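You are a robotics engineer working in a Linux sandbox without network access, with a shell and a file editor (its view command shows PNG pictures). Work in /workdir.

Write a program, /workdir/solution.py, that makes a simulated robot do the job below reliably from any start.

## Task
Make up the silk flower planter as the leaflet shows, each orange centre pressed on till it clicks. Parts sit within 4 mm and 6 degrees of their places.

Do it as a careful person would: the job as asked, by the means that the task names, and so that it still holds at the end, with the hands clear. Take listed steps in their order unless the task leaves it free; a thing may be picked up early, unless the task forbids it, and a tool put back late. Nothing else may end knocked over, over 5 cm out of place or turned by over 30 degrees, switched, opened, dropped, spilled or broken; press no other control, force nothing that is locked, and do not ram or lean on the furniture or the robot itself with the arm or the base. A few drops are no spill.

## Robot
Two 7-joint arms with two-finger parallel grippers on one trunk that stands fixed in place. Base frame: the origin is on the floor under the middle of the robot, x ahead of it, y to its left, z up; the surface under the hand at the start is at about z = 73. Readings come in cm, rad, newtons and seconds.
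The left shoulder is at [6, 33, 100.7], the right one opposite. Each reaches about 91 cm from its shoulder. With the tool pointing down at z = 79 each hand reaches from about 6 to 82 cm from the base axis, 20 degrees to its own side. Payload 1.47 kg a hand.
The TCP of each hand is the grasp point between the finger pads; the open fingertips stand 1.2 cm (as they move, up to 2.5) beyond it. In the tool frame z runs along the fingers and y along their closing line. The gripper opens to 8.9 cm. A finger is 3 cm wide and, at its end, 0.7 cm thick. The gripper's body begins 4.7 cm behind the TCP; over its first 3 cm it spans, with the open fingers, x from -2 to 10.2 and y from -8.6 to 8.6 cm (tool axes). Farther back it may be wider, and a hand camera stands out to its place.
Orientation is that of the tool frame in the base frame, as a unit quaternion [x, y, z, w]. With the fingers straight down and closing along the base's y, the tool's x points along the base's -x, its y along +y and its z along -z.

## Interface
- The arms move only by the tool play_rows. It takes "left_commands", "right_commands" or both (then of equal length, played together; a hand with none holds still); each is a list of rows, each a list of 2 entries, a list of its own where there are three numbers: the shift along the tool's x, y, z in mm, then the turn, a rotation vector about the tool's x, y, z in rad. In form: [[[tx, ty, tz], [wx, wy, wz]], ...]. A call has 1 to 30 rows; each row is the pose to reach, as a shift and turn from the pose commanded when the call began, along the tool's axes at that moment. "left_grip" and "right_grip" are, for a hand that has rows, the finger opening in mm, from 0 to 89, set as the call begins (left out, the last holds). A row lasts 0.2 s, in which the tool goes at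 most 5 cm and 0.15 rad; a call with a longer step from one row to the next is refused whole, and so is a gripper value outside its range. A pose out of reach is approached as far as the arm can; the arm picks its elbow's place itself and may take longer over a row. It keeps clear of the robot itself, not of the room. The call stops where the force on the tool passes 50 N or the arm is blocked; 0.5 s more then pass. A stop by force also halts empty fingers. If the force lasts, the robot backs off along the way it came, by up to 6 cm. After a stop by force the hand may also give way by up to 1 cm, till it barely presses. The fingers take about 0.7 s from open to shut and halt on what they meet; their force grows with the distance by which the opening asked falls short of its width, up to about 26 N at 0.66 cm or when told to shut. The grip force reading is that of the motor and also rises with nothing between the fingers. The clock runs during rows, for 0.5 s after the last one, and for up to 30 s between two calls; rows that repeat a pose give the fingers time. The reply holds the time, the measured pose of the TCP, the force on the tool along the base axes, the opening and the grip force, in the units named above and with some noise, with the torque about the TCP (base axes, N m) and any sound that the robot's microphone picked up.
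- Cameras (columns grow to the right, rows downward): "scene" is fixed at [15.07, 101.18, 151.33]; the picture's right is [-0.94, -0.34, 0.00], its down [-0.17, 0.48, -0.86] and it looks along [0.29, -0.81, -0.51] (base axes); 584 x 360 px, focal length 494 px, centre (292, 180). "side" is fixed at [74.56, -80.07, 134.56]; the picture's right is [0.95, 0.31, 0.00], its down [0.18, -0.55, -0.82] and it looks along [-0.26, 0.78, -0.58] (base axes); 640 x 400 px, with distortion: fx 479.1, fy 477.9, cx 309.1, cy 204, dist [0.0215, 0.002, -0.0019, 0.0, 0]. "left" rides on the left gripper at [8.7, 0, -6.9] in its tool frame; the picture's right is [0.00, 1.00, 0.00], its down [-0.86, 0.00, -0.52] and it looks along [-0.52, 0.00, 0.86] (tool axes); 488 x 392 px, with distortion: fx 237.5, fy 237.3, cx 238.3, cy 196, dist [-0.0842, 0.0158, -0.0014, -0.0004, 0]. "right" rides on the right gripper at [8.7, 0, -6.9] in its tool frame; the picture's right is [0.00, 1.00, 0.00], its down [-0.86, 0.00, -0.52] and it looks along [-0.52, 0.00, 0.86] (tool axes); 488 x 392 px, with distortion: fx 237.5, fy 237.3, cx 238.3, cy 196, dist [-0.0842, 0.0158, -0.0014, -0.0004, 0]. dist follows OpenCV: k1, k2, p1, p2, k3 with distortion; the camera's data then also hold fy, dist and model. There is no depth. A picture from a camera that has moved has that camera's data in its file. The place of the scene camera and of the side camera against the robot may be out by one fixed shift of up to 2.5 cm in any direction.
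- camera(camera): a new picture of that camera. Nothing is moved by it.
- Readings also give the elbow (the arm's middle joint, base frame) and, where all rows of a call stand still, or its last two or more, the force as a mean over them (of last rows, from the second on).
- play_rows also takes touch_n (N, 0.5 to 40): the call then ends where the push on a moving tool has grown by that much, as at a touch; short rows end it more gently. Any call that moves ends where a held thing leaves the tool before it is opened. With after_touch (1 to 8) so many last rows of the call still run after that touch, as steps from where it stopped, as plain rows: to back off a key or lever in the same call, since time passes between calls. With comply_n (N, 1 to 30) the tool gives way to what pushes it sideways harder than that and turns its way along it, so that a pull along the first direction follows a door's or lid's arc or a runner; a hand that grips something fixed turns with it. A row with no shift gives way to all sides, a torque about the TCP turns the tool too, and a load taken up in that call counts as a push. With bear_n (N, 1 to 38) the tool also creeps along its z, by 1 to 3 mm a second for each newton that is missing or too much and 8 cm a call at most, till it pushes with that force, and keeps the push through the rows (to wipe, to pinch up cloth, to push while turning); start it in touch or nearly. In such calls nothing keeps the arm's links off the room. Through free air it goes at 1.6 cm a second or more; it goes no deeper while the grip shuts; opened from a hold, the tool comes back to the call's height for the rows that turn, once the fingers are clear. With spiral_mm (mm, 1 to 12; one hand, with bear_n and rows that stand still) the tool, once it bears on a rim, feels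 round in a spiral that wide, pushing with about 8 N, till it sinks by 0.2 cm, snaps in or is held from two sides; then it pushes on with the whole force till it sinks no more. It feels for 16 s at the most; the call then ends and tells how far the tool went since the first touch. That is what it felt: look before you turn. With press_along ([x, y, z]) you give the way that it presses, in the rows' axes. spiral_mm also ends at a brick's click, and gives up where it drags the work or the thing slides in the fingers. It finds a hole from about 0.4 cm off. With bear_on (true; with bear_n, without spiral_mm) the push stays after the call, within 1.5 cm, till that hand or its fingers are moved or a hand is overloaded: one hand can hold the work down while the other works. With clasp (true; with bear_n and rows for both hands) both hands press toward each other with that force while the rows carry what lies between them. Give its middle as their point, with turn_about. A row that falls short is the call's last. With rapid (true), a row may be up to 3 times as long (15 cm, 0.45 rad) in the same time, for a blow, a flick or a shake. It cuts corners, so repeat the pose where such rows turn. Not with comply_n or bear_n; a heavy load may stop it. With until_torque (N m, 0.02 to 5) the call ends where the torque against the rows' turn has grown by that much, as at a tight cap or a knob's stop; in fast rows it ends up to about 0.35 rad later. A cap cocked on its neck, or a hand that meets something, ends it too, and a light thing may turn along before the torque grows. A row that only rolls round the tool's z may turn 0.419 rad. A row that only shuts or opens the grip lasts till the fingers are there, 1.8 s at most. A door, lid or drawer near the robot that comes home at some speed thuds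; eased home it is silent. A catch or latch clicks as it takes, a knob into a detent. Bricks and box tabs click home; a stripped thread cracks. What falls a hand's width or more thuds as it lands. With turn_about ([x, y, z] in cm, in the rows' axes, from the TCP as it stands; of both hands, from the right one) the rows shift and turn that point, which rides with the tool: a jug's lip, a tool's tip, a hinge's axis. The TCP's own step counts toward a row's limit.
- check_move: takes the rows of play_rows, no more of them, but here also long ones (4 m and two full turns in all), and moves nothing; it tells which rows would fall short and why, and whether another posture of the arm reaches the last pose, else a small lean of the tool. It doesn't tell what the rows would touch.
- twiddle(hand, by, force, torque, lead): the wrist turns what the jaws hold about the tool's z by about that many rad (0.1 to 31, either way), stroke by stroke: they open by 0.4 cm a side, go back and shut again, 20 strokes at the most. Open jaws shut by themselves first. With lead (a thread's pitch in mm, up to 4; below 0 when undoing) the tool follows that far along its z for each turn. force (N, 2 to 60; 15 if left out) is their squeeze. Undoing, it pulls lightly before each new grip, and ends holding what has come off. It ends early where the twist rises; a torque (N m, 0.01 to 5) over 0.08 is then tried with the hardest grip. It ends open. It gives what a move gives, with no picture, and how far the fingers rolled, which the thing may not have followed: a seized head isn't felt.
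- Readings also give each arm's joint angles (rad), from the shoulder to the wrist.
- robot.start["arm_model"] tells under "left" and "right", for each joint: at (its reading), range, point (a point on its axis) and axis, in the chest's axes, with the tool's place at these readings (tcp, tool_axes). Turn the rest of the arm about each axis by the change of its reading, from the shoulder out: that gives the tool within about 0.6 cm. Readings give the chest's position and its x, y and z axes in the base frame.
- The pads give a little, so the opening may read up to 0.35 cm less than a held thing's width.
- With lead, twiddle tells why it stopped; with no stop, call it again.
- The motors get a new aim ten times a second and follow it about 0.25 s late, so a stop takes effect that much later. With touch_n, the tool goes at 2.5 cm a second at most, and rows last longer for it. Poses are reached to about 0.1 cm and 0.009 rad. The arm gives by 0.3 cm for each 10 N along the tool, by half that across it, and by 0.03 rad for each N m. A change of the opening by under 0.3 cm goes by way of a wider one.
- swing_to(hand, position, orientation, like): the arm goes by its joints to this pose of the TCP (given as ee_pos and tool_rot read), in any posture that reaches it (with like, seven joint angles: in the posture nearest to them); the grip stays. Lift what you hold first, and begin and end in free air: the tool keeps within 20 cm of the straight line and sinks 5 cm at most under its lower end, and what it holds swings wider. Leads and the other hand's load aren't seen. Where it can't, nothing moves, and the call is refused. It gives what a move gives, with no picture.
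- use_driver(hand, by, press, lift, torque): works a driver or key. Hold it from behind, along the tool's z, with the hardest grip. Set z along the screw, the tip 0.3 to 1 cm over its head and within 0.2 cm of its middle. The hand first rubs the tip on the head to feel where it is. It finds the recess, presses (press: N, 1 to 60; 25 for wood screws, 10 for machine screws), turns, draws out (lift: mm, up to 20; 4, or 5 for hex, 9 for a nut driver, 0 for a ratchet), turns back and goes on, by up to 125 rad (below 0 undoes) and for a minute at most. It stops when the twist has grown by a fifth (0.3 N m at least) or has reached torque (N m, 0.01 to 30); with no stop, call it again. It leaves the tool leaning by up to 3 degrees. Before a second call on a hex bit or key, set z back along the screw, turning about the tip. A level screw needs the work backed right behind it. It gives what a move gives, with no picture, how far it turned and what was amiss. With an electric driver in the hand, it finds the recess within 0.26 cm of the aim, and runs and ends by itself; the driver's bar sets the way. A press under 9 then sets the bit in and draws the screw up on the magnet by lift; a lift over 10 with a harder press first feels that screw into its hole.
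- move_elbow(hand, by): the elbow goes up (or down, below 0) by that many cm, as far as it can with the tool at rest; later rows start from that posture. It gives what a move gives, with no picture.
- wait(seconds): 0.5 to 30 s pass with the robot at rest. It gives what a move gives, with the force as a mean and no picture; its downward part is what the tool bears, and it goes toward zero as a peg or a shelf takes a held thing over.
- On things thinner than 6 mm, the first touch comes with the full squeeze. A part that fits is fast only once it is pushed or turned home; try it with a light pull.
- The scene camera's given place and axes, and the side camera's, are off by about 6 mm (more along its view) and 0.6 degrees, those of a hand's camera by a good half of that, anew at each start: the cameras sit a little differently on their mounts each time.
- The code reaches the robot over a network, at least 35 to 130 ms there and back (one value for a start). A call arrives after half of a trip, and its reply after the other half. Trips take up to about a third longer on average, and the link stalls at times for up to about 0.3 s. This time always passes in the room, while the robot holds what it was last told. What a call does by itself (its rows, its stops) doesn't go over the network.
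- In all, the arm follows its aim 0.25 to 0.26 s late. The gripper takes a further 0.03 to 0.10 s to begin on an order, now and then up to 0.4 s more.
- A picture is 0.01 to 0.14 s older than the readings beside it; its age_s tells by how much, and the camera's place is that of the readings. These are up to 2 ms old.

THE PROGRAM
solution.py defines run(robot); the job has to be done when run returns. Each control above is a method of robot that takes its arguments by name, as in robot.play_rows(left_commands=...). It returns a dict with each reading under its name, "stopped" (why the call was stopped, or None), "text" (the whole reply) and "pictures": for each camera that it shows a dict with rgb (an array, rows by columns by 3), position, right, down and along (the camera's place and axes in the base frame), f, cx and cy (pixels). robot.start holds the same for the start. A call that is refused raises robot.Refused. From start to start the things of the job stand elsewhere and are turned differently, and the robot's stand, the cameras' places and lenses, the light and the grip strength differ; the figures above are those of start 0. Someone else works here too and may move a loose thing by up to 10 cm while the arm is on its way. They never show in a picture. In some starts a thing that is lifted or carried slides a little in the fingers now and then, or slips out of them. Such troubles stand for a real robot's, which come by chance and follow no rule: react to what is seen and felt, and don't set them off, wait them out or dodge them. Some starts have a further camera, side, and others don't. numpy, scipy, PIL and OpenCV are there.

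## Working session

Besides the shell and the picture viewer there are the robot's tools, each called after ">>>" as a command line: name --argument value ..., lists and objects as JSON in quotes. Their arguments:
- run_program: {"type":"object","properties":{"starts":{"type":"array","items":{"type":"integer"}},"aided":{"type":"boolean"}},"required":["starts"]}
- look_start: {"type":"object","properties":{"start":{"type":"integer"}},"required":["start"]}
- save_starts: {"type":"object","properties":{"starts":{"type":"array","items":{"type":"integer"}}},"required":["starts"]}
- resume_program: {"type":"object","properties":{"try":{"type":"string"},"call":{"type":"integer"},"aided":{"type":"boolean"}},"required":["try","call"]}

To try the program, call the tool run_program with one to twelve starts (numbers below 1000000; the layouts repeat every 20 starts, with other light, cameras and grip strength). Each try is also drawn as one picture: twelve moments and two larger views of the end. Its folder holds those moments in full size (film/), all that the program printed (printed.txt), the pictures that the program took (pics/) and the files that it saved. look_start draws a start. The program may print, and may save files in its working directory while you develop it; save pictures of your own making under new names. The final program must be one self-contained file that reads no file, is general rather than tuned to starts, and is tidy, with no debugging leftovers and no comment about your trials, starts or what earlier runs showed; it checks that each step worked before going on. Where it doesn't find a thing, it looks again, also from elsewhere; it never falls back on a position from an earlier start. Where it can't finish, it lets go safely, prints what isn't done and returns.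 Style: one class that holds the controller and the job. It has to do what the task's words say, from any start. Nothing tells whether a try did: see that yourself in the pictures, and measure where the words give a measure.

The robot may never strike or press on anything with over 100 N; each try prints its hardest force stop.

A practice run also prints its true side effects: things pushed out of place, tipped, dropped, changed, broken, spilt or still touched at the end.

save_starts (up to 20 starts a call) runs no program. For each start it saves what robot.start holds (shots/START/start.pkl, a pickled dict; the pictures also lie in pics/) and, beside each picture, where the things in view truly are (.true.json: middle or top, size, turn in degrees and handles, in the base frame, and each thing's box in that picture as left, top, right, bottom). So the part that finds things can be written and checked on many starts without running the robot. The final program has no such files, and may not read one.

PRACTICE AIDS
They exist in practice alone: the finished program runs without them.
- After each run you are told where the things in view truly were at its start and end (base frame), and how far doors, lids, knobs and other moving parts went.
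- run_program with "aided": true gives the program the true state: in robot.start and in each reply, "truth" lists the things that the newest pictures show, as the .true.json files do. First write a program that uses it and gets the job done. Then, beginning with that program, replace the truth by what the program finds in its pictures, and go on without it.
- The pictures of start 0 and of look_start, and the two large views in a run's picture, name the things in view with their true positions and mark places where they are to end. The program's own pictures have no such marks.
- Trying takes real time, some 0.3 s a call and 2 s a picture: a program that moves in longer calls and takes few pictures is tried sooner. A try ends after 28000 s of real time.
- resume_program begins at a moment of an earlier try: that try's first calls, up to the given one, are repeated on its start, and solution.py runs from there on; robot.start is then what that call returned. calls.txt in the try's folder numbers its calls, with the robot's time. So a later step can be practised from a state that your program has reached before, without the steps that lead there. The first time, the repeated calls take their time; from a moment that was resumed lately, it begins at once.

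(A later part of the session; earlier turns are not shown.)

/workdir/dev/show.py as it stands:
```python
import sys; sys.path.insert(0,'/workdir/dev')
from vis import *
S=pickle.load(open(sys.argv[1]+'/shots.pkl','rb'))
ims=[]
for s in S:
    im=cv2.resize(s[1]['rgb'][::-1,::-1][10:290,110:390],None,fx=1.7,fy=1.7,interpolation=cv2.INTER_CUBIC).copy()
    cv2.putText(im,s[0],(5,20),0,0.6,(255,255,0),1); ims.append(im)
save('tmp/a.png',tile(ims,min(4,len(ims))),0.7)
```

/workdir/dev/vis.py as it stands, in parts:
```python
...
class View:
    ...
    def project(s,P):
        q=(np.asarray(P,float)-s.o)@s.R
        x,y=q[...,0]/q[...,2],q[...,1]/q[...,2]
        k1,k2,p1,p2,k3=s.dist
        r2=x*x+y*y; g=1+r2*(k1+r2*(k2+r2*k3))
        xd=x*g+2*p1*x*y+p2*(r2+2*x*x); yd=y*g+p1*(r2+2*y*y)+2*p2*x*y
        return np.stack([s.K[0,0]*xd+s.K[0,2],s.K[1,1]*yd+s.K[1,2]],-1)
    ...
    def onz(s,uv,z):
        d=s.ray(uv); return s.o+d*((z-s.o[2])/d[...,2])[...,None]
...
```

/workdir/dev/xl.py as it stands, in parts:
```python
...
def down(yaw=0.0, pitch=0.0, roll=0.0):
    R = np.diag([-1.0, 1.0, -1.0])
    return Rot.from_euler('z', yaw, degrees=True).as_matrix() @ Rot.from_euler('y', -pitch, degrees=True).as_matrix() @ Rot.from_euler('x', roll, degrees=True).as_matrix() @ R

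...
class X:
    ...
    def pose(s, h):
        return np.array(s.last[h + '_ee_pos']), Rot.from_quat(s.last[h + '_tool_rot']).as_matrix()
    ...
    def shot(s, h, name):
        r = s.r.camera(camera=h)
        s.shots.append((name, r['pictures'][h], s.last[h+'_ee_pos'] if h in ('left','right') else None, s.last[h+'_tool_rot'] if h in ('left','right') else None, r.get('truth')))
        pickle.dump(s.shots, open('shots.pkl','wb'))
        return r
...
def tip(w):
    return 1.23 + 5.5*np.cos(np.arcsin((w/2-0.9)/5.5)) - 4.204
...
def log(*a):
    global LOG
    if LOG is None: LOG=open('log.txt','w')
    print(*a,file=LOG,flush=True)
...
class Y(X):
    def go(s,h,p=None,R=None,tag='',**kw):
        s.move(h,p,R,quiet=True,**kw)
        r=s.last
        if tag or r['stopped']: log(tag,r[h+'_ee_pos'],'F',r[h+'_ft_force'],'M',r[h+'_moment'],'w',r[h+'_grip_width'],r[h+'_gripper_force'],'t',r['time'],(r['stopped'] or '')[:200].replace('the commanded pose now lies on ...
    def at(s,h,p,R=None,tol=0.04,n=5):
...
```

>>> resume_program --try "runs/007_start15" --call 157 --aided true

```text
start 15: the program ran to its end; ended at 300 s after 74 calls; force stops 0; side effects: none; picture: runs/009_start15/film.png
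truly, at the start (base frame, cm): flower planter middle [49.3, -6.0, 75.4], turned -90.0 degrees; flower stem middle [47.4, 14.0, 80.0], turned -90.0 degrees; leaf pair middle [38.3, 25.2, 73.7], turned -103.0 degrees; flower calyx middle [40.6, -16.5, 73.5], turned -55.0 degrees; large pink petal cup middle [61.6, -34.8, 74.0], turned 157.0 degrees; small pink petal cup middle [39.4, -23.3, 74.0], turned -109.0 degrees; flower stem middle [51.2, 14.0, 80.0], turned -90.0 degrees; leaf pair middle [69.2, 28.4, 73.7], turned 120.0 degrees; flower calyx middle [36.3, 7.2, 73.5], turned 84.0 degrees; large yellow petal cup middle [35.3, -33.2, 74.0], turned 159.0 degrees; small yellow petal cup middle [26.9, -0.4, 74.0], turned -51.0 degrees; flower stem middle [55.0, 14.0, 80.0], turned -90.0 degrees; leaf pair middle [28.4, 22.7, 73.7], turned -13.0 degrees; flower calyx middle [34.5, -12.6, 73.5], turned -94.0 degrees; large purple petal cup middle [53.7, -25.4, 74.0], turned -66.0 degrees; small purple petal cup middle [45.9, -36.3, 74.0], turned 50.0 degrees
truly, at the end (base frame, cm): flower planter middle [49.3, -6.0, 75.4], turned -90.0 degrees; flower stem middle [50.1, -6.0, 81.0], turned -89.0 degrees; leaf pair middle [50.1, -6.1, 80.8], turned -90.0 degrees; flower calyx middle [40.6, -16.5, 73.5], turned -55.0 degrees; large pink petal cup middle [61.6, -34.8, 74.0], turned 157.0 degrees; small pink petal cup middle [39.4, -23.3, 74.0], turned -109.0 degrees; flower stem middle [51.3, 14.0, 80.0], turned -90.0 degrees; leaf pair middle [69.2, 28.4, 73.7], turned 120.0 degrees; flower calyx middle [50.1, -6.1, 84.6], turned 83.0 degrees; large yellow petal cup middle [50.1, -6.1, 86.1], turned 169.0 degrees; small yellow petal cup middle [50.2, -6.0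, 86.9], turned -63.0 degrees; flower stem middle [55.1, 14.0, 80.0], turned -90.0 degrees; leaf pair middle [28.4, 22.7, 73.7], turned -13.0 degrees; flower calyx middle [34.5, -12.6, 73.5], turned -94.0 degrees; large purple petal cup middle [53.7, -25.4, 74.0], turned -66.0 degrees; small purple petal cup middle [45.9, -36.3, 74.0], turned 50.0 degrees
```

```bash
cd /workdir; d=$(ls -d runs/* | tail -1); echo $d; cut -c1-170 $d/log.txt | head -40; tail -1 $d/calls.txt; python3 dev/show.py $d; cat > tmp/o.py <<EOF
import sys; sys.path.insert(0,'/workdir/dev')
from vis import *
S=pickle.load(open('$d/shots.pkl','rb'))
cr=np.r_[0.103,-0.072,0.28,np.radians([-0.124,0.169,-0.419])]
vs=[View(s[1],cr) for s in S[-2:]]
def tri(vs,ps):
    A=np.zeros((3,3));b=np.zeros(3)
    for v,p in zip(vs,ps):
        d=p-v.o;d/=np.linalg.norm(d);M=np.eye(3)-np.outer(d,d);A+=M;b+=M@v.o
    return np.linalg.solve(A,b)
ps=[]
for v in vs:
    hsv=cv2.cvtColor(v.rgb,cv2.COLOR_RGB2HSV).astype(int)
    m=(hsv[...,0]>7)&(hsv[...,0]<19)&(hsv[...,1]>170)&(hsv[...,2]>30)
    n,lab,st,ce=cv2.connectedComponentsWithStats(m.astype(np.uint8))
    i=1+np.argmin(np.linalg.norm(ce[1:]-v.project([37.7,1.5,74.2]),axis=1)+1000*(st[1:,4]<50))
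    ps.append(v.onz(ce[i],74.2)); print(ps[-1])
print(tri(vs,ps))
EOF
python3 tmp/o.py
```

```text
runs/009_start15
calyx seat [50.27, -6.09, 86.67] F [0.7, -0.3, -0.1] M [-0.01, -0.02, 0.03] w 3.25 25.4 t 215.4 stopped in row 20 (left hand): touch;  {}
   true flower calyx [50.1, -6.1, 84.6] 83.0 0 [84.1, 85.2]
large grip [35.18, -33.19, 75.45] F [0.1, -0.6, 0.1] M [0.02, 0.01, -0.02] w 5.77 25.9 t 232.0  {}
large lift [35.21, -33.29, 78.4] F [-0.8, 0.0, 0.8] M [-0.05, 0.01, 0.0] w 5.77 26.2 t 233.2  {}
large (0.2, 0) above [50.25 -6.   90.47]
   down [50.43, -6.02, 89.92] F [0.8, -0.7, 1.1] M [0.01, -0.01, 0.0] w 5.77 25.3 t 242.7 stopped in row 8 (right hand): touch;  {}
large (-0.2, 0) above [49.83 -5.96 90.57]
   down [49.84, -6.01, 88.98] F [0.3, 0.2, 0.2] M [-0.04, 0.0, -0.04] w 5.77 25.8 t 250.1  {}
large (0, 0) above [49.99 -6.   90.47]
   down [50.01, -6.02, 88.96] F [-0.4, -0.7, -0.4] M [-0.02, 0.01, 0.01] w 5.77 25.5 t 258.8  {}
   true large yellow petal cup [50.1, -6.1, 87.6] 169.0 2 [86.5, 88.7]
   true flower stem [50.1, -6.0, 81.0] -89.0 0 [74.5, 87.5]
large seat [50.02, -5.99, 87.53] F [-0.4, 0.4, -0.1] M [0.0, 0.01, 0.0] w 5.77 26.3 t 262.1 stopped in row 13 (right hand): touch;  {}
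   true large yellow petal cup [50.1, -6.0, 86.1] 169.0 0 [85.1, 87.2]
small grip [26.84, -0.47, 76.34] F [-0.9, -0.2, 0.4] M [-0.01, -0.03, -0.01] w 4.03 25.4 t 275.8  {}
small lift [26.78, -0.45, 79.36] F [0.7, -0.2, 0.6] M [0.01, 0.03, -0.01] w 4.03 25.6 t 277.0  {}
small (0, 0.2) above [50.08 -5.83 91.29]
   down [50.07, -5.85, 89.94] F [-0.4, 0.8, -0.7] M [0.03, 0.02, -0.02] w 4.03 25.4 t 286.0  {}
small (0, 0) above [50.05 -5.95 91.32]
   down [49.99, -6.06, 89.85] F [-0.3, 0.0, -0.4] M [0.01, 0.01, 0.02] w 4.03 26.3 t 291.8  {}
small seat [50.08, -6.02, 89.63] F [-1.0, -1.3, 0.8] M [0.0, 0.0, 0.02] w 4.03 25.9 t 293.3 stopped in row 4 (right hand): touch;  {}
   true small yellow petal cup [50.1, -6.0, 87.3] -62.0 1 [86.3, 88.4]
   true small yellow petal cup [50.2, -6.0, 86.9] -63.0 0 [85.9, 88.0]
231 300.3 s camera
[37.59973888  1.62963652 74.2       ]
[37.50068702  1.63638428 74.2       ]
[37.67449736  1.60952516 74.01800734]
```

View /workdir/tmp/a.png

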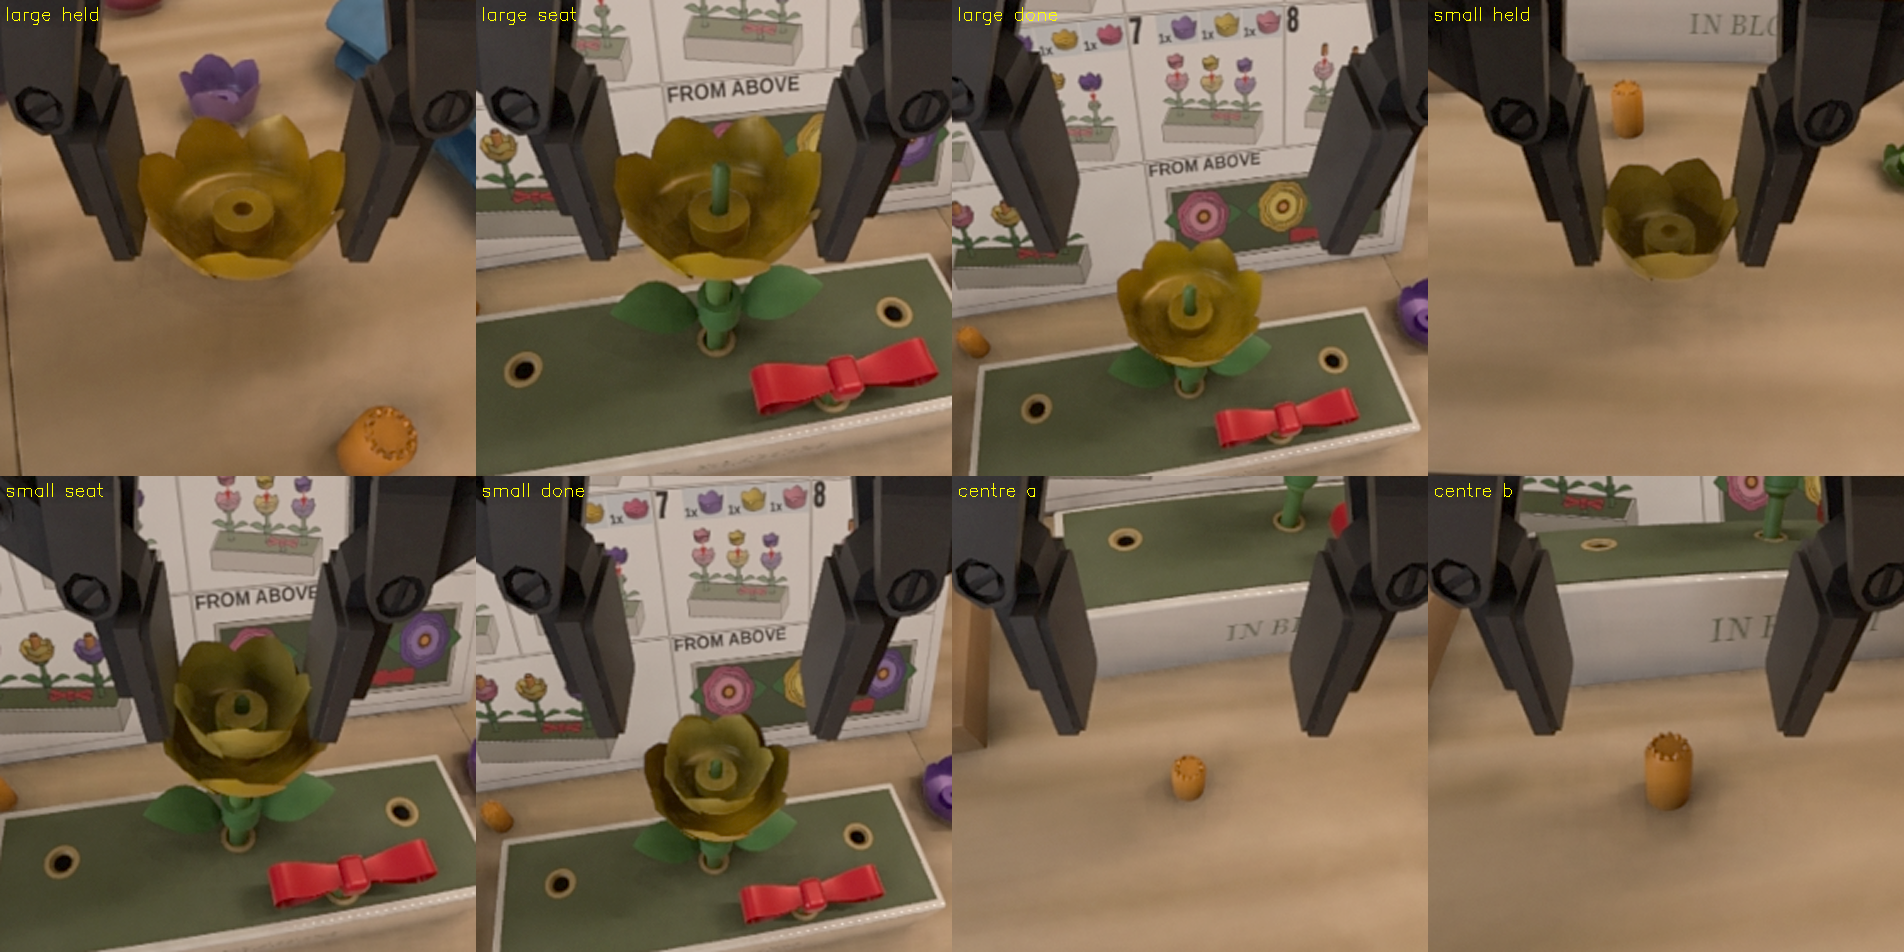

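```bash
cd /workdir; ls; ls dev runs; cat dev/xl.py; cat solution.py
```

```text
dev
pics
runs
shots
solution.py
start0
tmp
dev:
__pycache__
show.py
vis.py
xl.py

runs:
002_start0
003_start0
004_start0
004_start15
005_start0
006_start15
007_start15
008_start15
009_start15
import numpy as np, time, pickle, os
from scipy.spatial.transform import Rotation as Rot

def down(yaw=0.0, pitch=0.0, roll=0.0):
    R = np.diag([-1.0, 1.0, -1.0])
    return Rot.from_euler('z', yaw, degrees=True).as_matrix() @ Rot.from_euler('y', -pitch, degrees=True).as_matrix() @ Rot.from_euler('x', roll, degrees=True).as_matrix() @ R

CAM = np.array([8.7, 0, -6.9])
class X:
    def __init__(s, robot):
        s.r = robot; s.last = robot.start; s.shots = []
        s.cmd = {h: s.pose(h) for h in ('left', 'right')}
    def pose(s, h):
        return np.array(s.last[h + '_ee_pos']), Rot.from_quat(s.last[h + '_tool_rot']).as_matrix()
    def move(s, h, p=None, R=None, grip=None, step=4.0, hold=0, quiet=False, **kw):
        p0, R0 = s.cmd[h]
        if p is None: p = p0
        if R is None: R = R0
        p = np.array(p, float)
        d = R0.T @ (np.array(p) - p0) * 10
        w = Rot.from_matrix(R0.T @ R).as_rotvec()
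        n = int(max(1, np.ceil(np.linalg.norm(d) / (step*10)), np.ceil(np.linalg.norm(w) / 0.14)))
        n = min(n, 30 - hold)
        rows = [[list(d * (i + 1) / n), list(w * (i + 1) / n)] for i in range(n)]
        rows += [rows[-1]] * hold
        a = {h + '_commands': rows}
        if grip is not None: a[h + '_grip'] = grip
        t=time.time()
        s.last = s.r.play_rows(**a, **kw)
        s.cmd[h] = (p, R)
        pm, Rm = s.pose(h)
        err = pm - p
        ea = np.degrees(Rot.from_matrix(Rm @ R.T).as_rotvec())
        if s.last['stopped'] or np.linalg.norm(err) > 0.6 or kw:
            s.cmd[h] = (pm, Rm)
        if not quiet: print('move', h, np.round(p, 2), n, 'err', np.round(err, 2), np.round(ea, 2), s.last['stopped'], 'F', s.last[h+'_ft_force'], 'w', s.last[h+'_grip_width'], s.last[h+'_gripper_force'], 't', s.last['time'], round(time.time()-t,2), {k:v for k,v in s.last.items() if 'sound' in k or 'hear' in k})
    def shot(s, h, name):
        r = s.r.camera(camera=h)
        s.shots.append((name, r['pictures'][h], s.last[h+'_ee_pos'] if h in ('left','right') else None, s.last[h+'_tool_rot'] if h in ('left','right') else None, r.get('truth')))
        pickle.dump(s.shots, open('shots.pkl','wb'))
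        return r
    def view(s, h, target, dist, yaw, pitch, off=0.0):
        """tool pose so that the camera looks at target (off degrees toward the picture's top)"""
        R = down(yaw, pitch)
        a = np.radians(31.1 - off)
        look = R @ np.array([-np.sin(a), 0, np.cos(a)])
        return np.array(target) - dist * look - R @ CAM, R

def tip(w):
    return 1.23 + 5.5*np.cos(np.arcsin((w/2-0.9)/5.5)) - 4.204
LOG=None
def log(*a):
    global LOG
    if LOG is None: LOG=open('log.txt','w')
    print(*a,file=LOG,flush=True)
STD=('stopped','text','time','pictures','truth','chest position','chest axes','taken')
def extra(r):
    return {k:v for k,v in r.items() if k not in STD and not k.startswith('left') and not k.startswith('right') and not k.startswith('stopped in')}
class Y(X):
    def go(s,h,p=None,R=None,tag='',**kw):
        s.move(h,p,R,quiet=True,**kw)
        r=s.last
        if tag or r['stopped']: log(tag,r[h+'_ee_pos'],'F',r[h+'_ft_force'],'M',r[h+'_moment'],'w',r[h+'_grip_width'],r[h+'_gripper_force'],'t',r['time'],(r['stopped'] or '')[:200].replace('the commanded pose now lies on the row\'s line, as far along as the tool got','').replace('the force on the tool changed by as much as was asked','touch'),extra(r))
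    def at(s,h,p,R=None,tol=0.04,n=5):
        p=np.array(p,float)
        s.go(h,p,R,hold=1)
        if not hasattr(s,'bias'): s.bias={}
        for i in range(n):
            e=s.pose(h)[0]-p
            if np.linalg.norm(e[:2])<tol: break
            p0,R0=s.cmd[h]
            s.cmd[h]=(p0+e*(0.6 if i<1 else 0.4),R0)
            s.go(h,p,hold=1)
    def true(s,name,near):
        for cam in ('side',):
            T=[t for t in s.r.camera(camera=cam)['truth'] if name in t['name']]
        if T: 
            t=min(T,key=lambda t:np.linalg.norm(np.array(t['centre'][:2])-near[:2]))
            log('   true',t['name'],t['centre'],t['yaw'],t['tilt'],t['foot_top_z'])
import sys; sys.path.insert(0,'/workdir/dev')
from xl import *
def run(robot):
    x = Y.__new__(Y); x.r=robot; x.shots=[]; x.last=robot.wait(seconds=0.5); x.cmd={h:x.pose(h) for h in ('left','right')}
    h='left'
    S=[50.2,-6.0]
    x.go('right',[30,-30,100],down(-10,20))
    x.go(h,[*S,86],step=0.15,touch_n=4,tag='calyx seat')
    x.go(h,grip=45); x.go(h,[*S,93],step=2); x.true('calyx',S)
    x.go('left',[45,45,100],down(10))
    h='right'
    def pick(xy,yaw,ztip,w,opening,tag):
        x.go(h,[*x.cmd[h][0][:2],95])
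        x.go(h,[*xy,95],down(yaw),grip=opening*10)
        x.go(h,[*xy,ztip+tip(w)+3],hold=1)
        x.at(h,[*xy,ztip+tip(w)],tol=0.05)
        x.go(h,grip=0,tag=tag+' grip')
        x.go(h,[*xy,ztip+tip(w)+3],step=1,tag=tag+' lift')
        x.shot(h,tag+' held')
        x.go(h,[*xy,95])
    def probe(xy,yaw,z0,z1,offs,tag,f=3):
        x.go(h,[*xy,95],down(yaw))
        for o in offs:
            x.at(h,[xy[0]+o[0],xy[1]+o[1],z0],n=3,tol=0.05)
            log(tag,o,'above',x.pose(h)[0].round(2))
            x.go(h,[xy[0]+o[0],xy[1]+o[1],z1],step=0.1,touch_n=f,tag='   down')
            if o is offs[-1]: break
            p=x.cmd[h][0]
            x.go(h,[p[0],p[1],z0],step=1)
    S=[50.05,-6.0]
    pick([35.25,-33.2],-20,73.3,5.8,7.2,'large')
    z=87.5+0.3+tip(5.8)
    probe(S,-10,z+0.5,z-1.0,[(0.2,0),(-0.2,0),(0,0)],'large')
    x.true('large yellow',S); x.true('stem',S)
    p=x.cmd[h][0]
    x.go(h,[p[0],p[1],86],step=0.15,touch_n=4,tag='large seat')
    x.shot(h,'large seat')
    x.go(h,grip=70); x.go(h,[*S,93],step=2); x.true('large yellow',S); x.shot(h,'large done')
    pick([26.85,-0.4],0,73.9,4.1,5.6,'small')
    z=87.5+0.9+tip(4.1)
    probe(S,-10,z+0.5,z-1.0,[(0,0.2),(0,0)],'small')
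    p=x.cmd[h][0]
    x.go(h,[p[0],p[1],87],step=0.15,touch_n=4,tag='small seat')
    x.shot(h,'small seat')
    x.true('small yellow',S)
    x.go(h,grip=52); x.go(h,[*S,93],step=2); x.true('small yellow',S); x.shot(h,'small done')
    x.go(h,[37.7,1.5,93]);x.go(h,[37.7,1.5,84],down(-10,-10),grip=60,hold=1); x.shot(h,'centre a')
    x.go(h,[37.7,1.5,79],down(-10,10),hold=1); x.shot(h,'centre b')
```

```bash
cd /workdir; cat dev/vis.py; cat dev/show.py; cat tmp/cal.py; tail -5 runs/009_start15/calls.txt
```

```text
import numpy as np, cv2, pickle, json
from scipy.spatial.transform import Rotation as Rot
from scipy.optimize import least_squares
from scipy import ndimage as ndi
class View:
    def __init__(s, p, corr=None):
        s.rgb=p['rgb']; s.raw=p
        s.K=np.array([[p['f'],0,p['cx']],[0,p.get('fy',p['f']),p['cy']],[0,0,1.]])
        s.dist=np.array(p.get('dist',np.zeros(5)),float)
        R=np.array([p['right'],p['down'],p['along']],float).T
        u,_,vt=np.linalg.svd(R); s.R0=u@vt; s.o0=np.array(p['position'],float)
        s.set(corr if corr is not None else np.zeros(6))
    def set(s,c):
        s.o=s.o0+s.R0@c[:3]; s.R=s.R0@Rot.from_rotvec(c[3:6]).as_matrix()
    def project(s,P):
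        q=(np.asarray(P,float)-s.o)@s.R
        x,y=q[...,0]/q[...,2],q[...,1]/q[...,2]
        k1,k2,p1,p2,k3=s.dist
        r2=x*x+y*y; g=1+r2*(k1+r2*(k2+r2*k3))
        xd=x*g+2*p1*x*y+p2*(r2+2*x*x); yd=y*g+p1*(r2+2*y*y)+2*p2*x*y
        return np.stack([s.K[0,0]*xd+s.K[0,2],s.K[1,1]*yd+s.K[1,2]],-1)
    def ray(s,uv):
        uv=np.asarray(uv,float)
        n=cv2.undistortPointsIter(uv.reshape(-1,1,2),s.K,s.dist,None,None,(3,30,1e-9)).reshape(-1,2)
        d=np.c_[n,np.ones(len(n))]@s.R.T
        d/=np.linalg.norm(d,axis=1)[:,None]
        return d.reshape(uv.shape[:-1]+(3,))
    def onz(s,uv,z):
        d=s.ray(uv); return s.o+d*((z-s.o[2])/d[...,2])[...,None]
    def sample(s,P,interp=cv2.INTER_CUBIC):
        uv=s.project(P).astype(np.float32)
        return cv2.remap(s.rgb.astype(np.float32),uv[...,0],uv[...,1],interp,borderMode=cv2.BORDER_CONSTANT)
    def patch(s,c,half,res,ex=(0,-1,0),ey=(-1,0,0)):
        t=np.arange(-half,half+1e-6,res)
        P=np.array(c,float)+t[None,:,None]*np.array(ex)+t[:,None,None]*np.array(ey)
        return s.sample(P)
def save(fn,im,gamma=1):
    im=np.clip(im,0,255)
    cv2.imwrite(fn,(255*(im/255.)**gamma).astype(np.uint8)[...,::-1] if im.ndim==3 else im.astype(np.uint8))
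def tile(ims,n):
    ims=list(ims)
    while len(ims)%n: ims.append(np.zeros_like(ims[0]))
    return np.vstack([np.hstack(ims[i:i+n]) for i in range(0,len(ims),n)])
def sym_centre(v,c,r0,r1,search=0.5):
    """centre of radial symmetry on the plane z=c[2]"""
    a=np.linspace(0,2*np.pi,48,endpoint=False); r=np.arange(r0,r1,0.04)
    ring=np.stack([r[:,None]*np.cos(a),r[:,None]*np.sin(a),0*r[:,None]*a],-1)
    def cost(d):
        im=np.log(v.sample(c+[d[0],d[1],0]+ring)+8)
        return (im-im.mean(1,keepdims=True)).ravel()
    g=np.arange(-search,search+.01,0.1)
    def sc(d):
        im=np.log(v.sample(c+[d[0],d[1],0]+ring,cv2.INTER_LINEAR)+8)
        return im.var(1).mean()/im.reshape(-1,3).var(0).mean()
    best=min(((sc((x,y)),x,y) for x in g for y in g))
    d=np.array(best[1:])
    for it in range(6):
        f=cost(d); J=np.stack([(cost(d+e)-cost(d-e))/0.04 for e in ([0.02,0],[0,0.02])],1)
        d=d-np.linalg.lstsq(J,f,rcond=None)[0]
    return c+[d[0],d[1],0],sc(d)
import sys; sys.path.insert(0,'/workdir/dev')
from vis import *
S=pickle.load(open(sys.argv[1]+'/shots.pkl','rb'))
ims=[]
for s in S:
    im=cv2.resize(s[1]['rgb'][::-1,::-1][10:290,110:390],None,fx=1.7,fy=1.7,interpolation=cv2.INTER_CUBIC).copy()
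    cv2.putText(im,s[0],(5,20),0,0.6,(255,255,0),1); ims.append(im)
save('tmp/a.png',tile(ims,min(4,len(ims))),0.7)
import sys; sys.path.insert(0,'/workdir/dev')
from vis import *
for run,pc in (('004_start0',[64.3,-11,77.8]),('004_start15',[49.3,-6,77.8])):
  S=pickle.load(open(f'runs/{run}/shots.pkl','rb'))
  pc=np.array(pc)
  holes=pc+np.array([[0.8,9,0],[0.8,0,0],[0.8,-9,0],[-2.8,-4.5,0]])
  allim=[]
  for h,sl in (('right',S[:10]),('left',S[15:25])):
    V=[View(s[1]) for s in sl]
    obs=[];ims=[]
    for i,v in enumerate(V):
        for j,c in enumerate(holes):
            uv=v.project(c)
            if not(10<uv[0]<478 and 10<uv[1]<330): ims.append(np.zeros((76,76,3)));continue
            q,sc=sym_centre(v,c,0.62,1.15,0.8)
            ims.append(v.patch(q,1.5,0.04))
            if sc<0.12 and ims[-1].mean()>30: obs.append((i,j,v.project(q)))
    allim+=ims
    def res(x):
        for v in V: v.set(x[:6])
        return np.concatenate([V[i].project(x[6:].reshape(-1,3)[j])-uv for i,j,uv in obs])
    r=least_squares(res,np.r_[np.zeros(6),holes.ravel()],loss='soft_l1',f_scale=0.3)
    cov=np.linalg.inv(r.jac.T@r.jac)*np.mean(r.fun**2)
    print(run,h,len(obs),'rms',np.sqrt(np.mean(r.fun**2)).round(3),'corr',r.x[:3].round(3),np.degrees(r.x[3:6]).round(3),'sd',np.sqrt(np.diag(cov))[:9].round(4))
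    print((r.x[6:].reshape(-1,3)-pc).round(3))
  save(f'tmp/a_{run}.png',tile(allim,20))
227 297.3 s play_rows
228 298.7 s play_rows
229 298.8 s camera
230 300.2 s play_rows
231 300.3 s camera
```

```bash
cd /workdir; cat > solution.py <<'EOF'
import sys; sys.path.insert(0,'/workdir/dev')
from xl import *
def run(robot):
    x = Y.__new__(Y); x.r=robot; x.shots=[]; x.last=robot.wait(seconds=0.5); x.cmd={h:x.pose(h) for h in ('left','right')}
    h='right'
    S=[50.05,-6.0]
    xy=[37.65,1.62]
    x.go(h,[*xy,82],down(-10),grip=35,hold=1)
    x.at(h,[*xy,74.2+tip(1.6)],tol=0.05)
    x.go(h,grip=0,tag='grip')
    x.go(h,[*xy,82],step=1,tag='lift')
    x.shot(h,'held')
    x.go(h,[*xy,95])
    x.go(h,[*S,95])
    z=87.5+1.2+tip(1.6)-2.4+1.2
    x.at(h,[*S,91.8],n=3,tol=0.05)
    x.shot(h,'above')
    x.go(h,[*S,88],step=0.1,touch_n=3,tag='touch3')
    log(x.last['text'])
    x.shot(h,'touch')
    for f in (5,5,5,5):
        p=x.cmd[h][0]
        x.go(h,[p[0],p[1],p[2]-1],step=0.05,touch_n=f,tag='touch%d'%f)
        log(x.last['text'])
        x.shot(h,'touch')
    log(robot.camera(camera='side')['truth'])
EOF
```

```text
(no output)
```

>>> resume_program --try "runs/009_start15" --call 231 --aided true

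```text
start 15: the program ran to its end; ended at 329 s after 25 calls; force stops 0; side effects: flo centre0 is still touched; flo small1 is still touched; picture: runs/010_start15/film.png
truly, at the start (base frame, cm): flower planter middle [49.3, -6.0, 75.4], turned -90.0 degrees; flower stem middle [47.4, 14.0, 80.0], turned -90.0 degrees; leaf pair middle [38.3, 25.2, 73.7], turned -103.0 degrees; flower calyx middle [40.6, -16.5, 73.5], turned -55.0 degrees; large pink petal cup middle [61.6, -34.8, 74.0], turned 157.0 degrees; small pink petal cup middle [39.4, -23.3, 74.0], turned -109.0 degrees; flower stem middle [51.2, 14.0, 80.0], turned -90.0 degrees; leaf pair middle [69.2, 28.4, 73.7], turned 120.0 degrees; flower calyx middle [36.3, 7.2, 73.5], turned 84.0 degrees; large yellow petal cup middle [35.3, -33.2, 74.0], turned 159.0 degrees; small yellow petal cup middle [26.9, -0.4, 74.0], turned -51.0 degrees; flower stem middle [55.0, 14.0, 80.0], turned -90.0 degrees; leaf pair middle [28.4, 22.7, 73.7], turned -13.0 degrees; flower calyx middle [34.5, -12.6, 73.5], turned -94.0 degrees; large purple petal cup middle [53.7, -25.4, 74.0], turned -66.0 degrees; small purple petal cup middle [45.9, -36.3, 74.0], turned 50.0 degrees
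truly, at the end (base frame, cm): flower planter middle [49.3, -6.0, 75.4], turned -90.0 degrees; flower stem middle [50.1, -6.0, 81.0], turned -89.0 degrees; leaf pair middle [50.1, -6.0, 80.8], turned -90.0 degrees; flower calyx middle [40.6, -16.5, 73.5], turned -55.0 degrees; large pink petal cup middle [61.6, -34.8, 74.0], turned 157.0 degrees; small pink petal cup middle [39.4, -23.3, 74.0], turned -109.0 degrees; flower stem middle [51.3, 14.0, 80.0], turned -90.0 degrees; leaf pair middle [69.2, 28.4, 73.7], turned 120.0 degrees; flower calyx middle [50.1, -6.0, 84.6], turned 83.0 degrees; large yellow petal cup middle [50.1, -6.0, 86.1], turned 169.0 degrees; small yellow petal cup middle [50.1, -6.0, 86.9], turned -63.0 degrees; flower stem middle [55.1, 14.0, 80.0], turned -90.0 degrees; leaf pair middle [28.4, 22.7, 73.7], turned -13.0 degrees; flower calyx middle [34.5, -12.6, 73.5], turned -94.0 degrees; large purple petal cup middle [53.7, -25.4, 74.0], turned -66.0 degrees; small purple petal cup middle [45.9, -36.3, 74.0], turned 50.0 degrees
```

```bash
cd /workdir; cat runs/010_start15/log.txt | cut -c1-900; python dev/show.py runs/010_start15
```

```text
grip [37.63, 1.62, 76.78] F [0.0, 0.2, -0.1] M [0.01, 0.0, 0.01] w 1.6 25.7 t 309.1  {}
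lift [37.54, 1.8, 82.04] F [1.2, -0.3, 0.0] M [0.02, -0.04, -0.01] w 1.6 25.9 t 310.9  {}
touch3 [49.98, -5.95, 90.56] F [0.2, -0.6, 0.3] M [-0.03, -0.05, -0.04] w 1.6 26.0 t 320.1 stopped in row 13 (right hand): touch;  {'heard': 'snap'}
time: 320.1
left_ee_pos: [44.9, 44.89, 100.04]
left_tool_rot: [-0.09, 0.996, 0.001, 0.001]
left_ft_force: [-0.2, 0.6, 0.0]
left_moment: [0.02, 0.0, 0.02]
left_grip_width: 4.49
left_gripper_force: 0.1
left_joint angles: [0.55, -0.328, -0.754, 2.182, -0.239, 1.211, -3.054]
left_elbow: [2.9, 39.22, 129.52]
right_ee_pos: [49.98, -5.95, 90.56]
right_tool_rot: [0.085, 0.996, 0.002, 0.0]
right_ft_force: [0.2, -0.6, 0.3]
right_moment: [-0.03, -0.05, -0.04]
right_grip_width: 1.6
right_gripper_force: 26.0
right_joint angles: [1.553, 0.443, -1.126, 1.937, 0.466, 1.051, -2.747]
right_elbow: [10.94, -18.54, 126.07]
right joints allow a turn about the tool's z of: [6.283, -0.349]
chest position: [0.0, -0.01, 100.69]
chest axes: [[1.0, 0.0, 0.0], [0.0, 1.0, 0.0], [0.0, 0.0, 1.0]]
heard: snap
stopped in row 13 (right hand): the force on the tool changed by as much as was asked; the commanded pose now lies on the row's line, as far along as the tool got
touch5 [50.01, -5.95, 90.53] F [0.5, 0.5, 0.7] M [-0.05, -0.04, 0.01] w 1.6 25.9 t 322.4 stopped in row 8 (right hand): touch;  {}
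time: 322.4
left_ee_pos: [44.9, 44.89, 100.04]
left_tool_rot: [-0.09, 0.996, 0.001, 0.001]
left_ft_force: [0.7, 1.0, 0.2]
left_moment: [0.0, 0.01, 0.0]
left_grip_width: 4.49
left_gripper_force: 0.1
left_joint angles: [0.55, -0.328, -0.754, 2.182, -0.239, 1.211, -3.054]
left_elbow: [2.9, 39.22, 129.52]
right_ee_pos: [50.01, -5.95, 90.53]
right_tool_rot: [0.085, 0.996, 0.002, 0.0]
right_ft_force: [0.5, 0.5, 0.7]
right_moment: [-0.05, -0.04, 0.01]
right_grip_width: 1.6
right_gripper_force: 25.9
right_joint angles: [1.55, 0.442, -1.122, 1.937, 0.464, 1.049, -2.745]
right_elbow: [10.94, -18.54, 126.07]
right joints allow a turn about the tool's z of: [6.283, -0.349]
chest position: [0.0, -0.01, 100.69]
chest axes: [[1.0, 0.0, 0.0], [0.0, 1.0, 0.0], [0.0, 0.0, 1.0]]
stopped in row 8 (right hand): the force on the tool changed by as much as was asked; the commanded pose now lies on the row's line, as far along as the tool got
touch5 [50.01, -5.92, 90.53] F [-0.8, -1.6, 0.3] M [-0.07, -0.02, 0.0] w 1.6 25.5 t 324.6 stopped in row 7 (right hand): touch;  {}
time: 324.6
left_ee_pos: [44.9, 44.89, 100.04]
left_tool_rot: [-0.09, 0.996, 0.001, 0.001]
left_ft_force: [-0.5, -0.2, 0.9]
left_moment: [0.02, 0.02, 0.03]
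left_grip_width: 4.49
left_gripper_force: 0.0
left_joint angles: [0.55, -0.328, -0.754, 2.182, -0.239, 1.211, -3.054]
left_elbow: [2.9, 39.22, 129.52]
right_ee_pos: [50.01, -5.92, 90.53]
right_tool_rot: [0.085, 0.996, 0.001, 0.0]
right_ft_force: [-0.8, -1.6, 0.3]
right_moment: [-0.07, -0.02, 0.0]
right_grip_width: 1.6
right_gripper_force: 25.5
right_joint angles: [1.546, 0.442, -1.119, 1.936, 0.463, 1.049, -2.744]
right_elbow: [11.14, -18.34, 126.16]
right joints allow a turn about the tool's z of: [6.283, -0.349]
chest position: [0.0, -0.01, 100.69]
chest axes: [[1.0, 0.0, 0.0], [0.0, 1.0, 0.0], [0.0, 0.0, 1.0]]
stopped in row 7 (right hand): the force on the tool changed by as much as was asked; the commanded pose now lies on the row's line, as far along as the tool got
touch5 [49.96, -5.95, 90.53] F [1.6, 0.0, 0.2] M [-0.03, -0.07, -0.01] w 1.6 25.9 t 326.9 stopped in row 8 (right hand): touch;  {}
time: 326.9
left_ee_pos: [44.9, 44.9, 100.04]
left_tool_rot: [-0.09, 0.996, 0.001, 0.001]
left_ft_force: [1.2, 0.6, 0.3]
left_moment: [-0.02, 0.01, 0.0]
left_grip_width: 4.49
left_gripper_force: 0.1
left_joint angles: [0.55, -0.328, -0.754, 2.182, -0.239, 1.211, -3.054]
left_elbow: [2.9, 39.22, 129.52]
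right_ee_pos: [49.96, -5.95, 90.53]
right_tool_rot: [0.085, 0.996, 0.002, 0.0]
right_ft_force: [1.6, 0.0, 0.2]
right_moment: [-0.03, -0.07, -0.01]
right_grip_width: 1.6
right_gripper_force: 25.9
right_joint angles: [1.548, 0.436, -1.119, 1.941, 0.459, 1.045, -2.742]
right_elbow: [11.0, -18.82, 126.62]
right joints allow a turn about the tool's z of: [6.283, -0.349]
chest position: [0.0, -0.01, 100.69]
chest axes: [[1.0, 0.0, 0.0], [0.0, 1.0, 0.0], [0.0, 0.0, 1.0]]
stopped in row 8 (right hand): the force on the tool changed by as much as was asked; the commanded pose now lies on the row's line, as far along as the tool got
touch5 [49.99, -5.95, 90.53] F [0.0, 0.3, 1.7] M [-0.04, -0.01, 0.01] w 1.6 26.7 t 328.9 stopped in row 6 (right hand): touch;  {}
time: 328.9
left_ee_pos: [44.9, 44.89, 100.04]
left_tool_rot: [-0.09, 0.996, 0.001, 0.001]
left_ft_force: [-0.1, 0.2, -1.0]
left_moment: [0.0, 0.03, -0.04]
left_grip_width: 4.49
left_gripper_force: 0.0
left_joint angles: [0.55, -0.328, -0.754, 2.182, -0.239, 1.211, -3.054]
left_elbow: [2.9, 39.22, 129.52]
right_ee_pos: [49.99, -5.95, 90.53]
right_tool_rot: [0.085, 0.996, 0.002, 0.0]
right_ft_force: [0.0, 0.3, 1.7]
right_moment: [-0.04, -0.01, 0.01]
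right_grip_width: 1.6
right_gripper_force: 26.7
right_joint angles: [1.543, 0.436, -1.114, 1.939, 0.457, 1.047, -2.742]
right_elbow: [11.01, -18.99, 126.5]
right joints allow a turn about the tool's z of: [6.283, -0.349]
chest position: [0.0, -0.01, 100.69]
chest axes: [[1.0, 0.0, 0.0], [0.0, 1.0, 0.0], [0.0, 0.0, 1.0]]
stopped in row 6 (right hand): the force on the tool changed by as much as was asked; the commanded pose now lies on the row's line, as far along as the tool got
[{'name': 'flower planter', 'centre': [49.3, -6.0, 75.4], 'size': [25.0, 8.4, 4.8], 'yaw': -90.0, 'tilt': 0, 'foot_top_z': [73.0, 77.8]}, {'name': 'flower stem', 'centre': [50.1, -6.0, 81.0], 'size': [1.5, 1.5, 13.0], 'yaw': -89.0, 'tilt': 0, 'foot_top_z': [74.5, 87.5]}, {'name': 'leaf pair', 'centre': [50.1, -6.0, 80.8], 'size': [8.4, 2.4, 1.4], 'yaw': -90.0, 'tilt': 0, 'foot_top_z': [80.1, 81.5]}, {'name': 'flower calyx', 'centre': [40.6, -16.5, 73.5], 'size': [3.3, 3.3, 1.1], 'yaw': -55.0, 'tilt': 0, 'foot_top_z': [73.0, 74.1]}, {'name': 'large pink petal cup', 'centre': [61.6, -34.8, 74.0], 'size': [5.8, 5.8, 2.1], 'yaw': 157.0, 'tilt': 0, 'foot_top_z': [73.0, 75.1]}, {'name': 'small pink petal cup', 'centre': [39.4, -23.3, 74.0], 'size': [4.1, 4.1, 2.1], 'yaw': -109.0, 'tilt': 0, 'foot_top_z': [73.0, 75.1]}, {'name': 'flower stem', 'centre': [51.3, 14.0, 80.0], 'size': [1.5, 1.5, 13
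```

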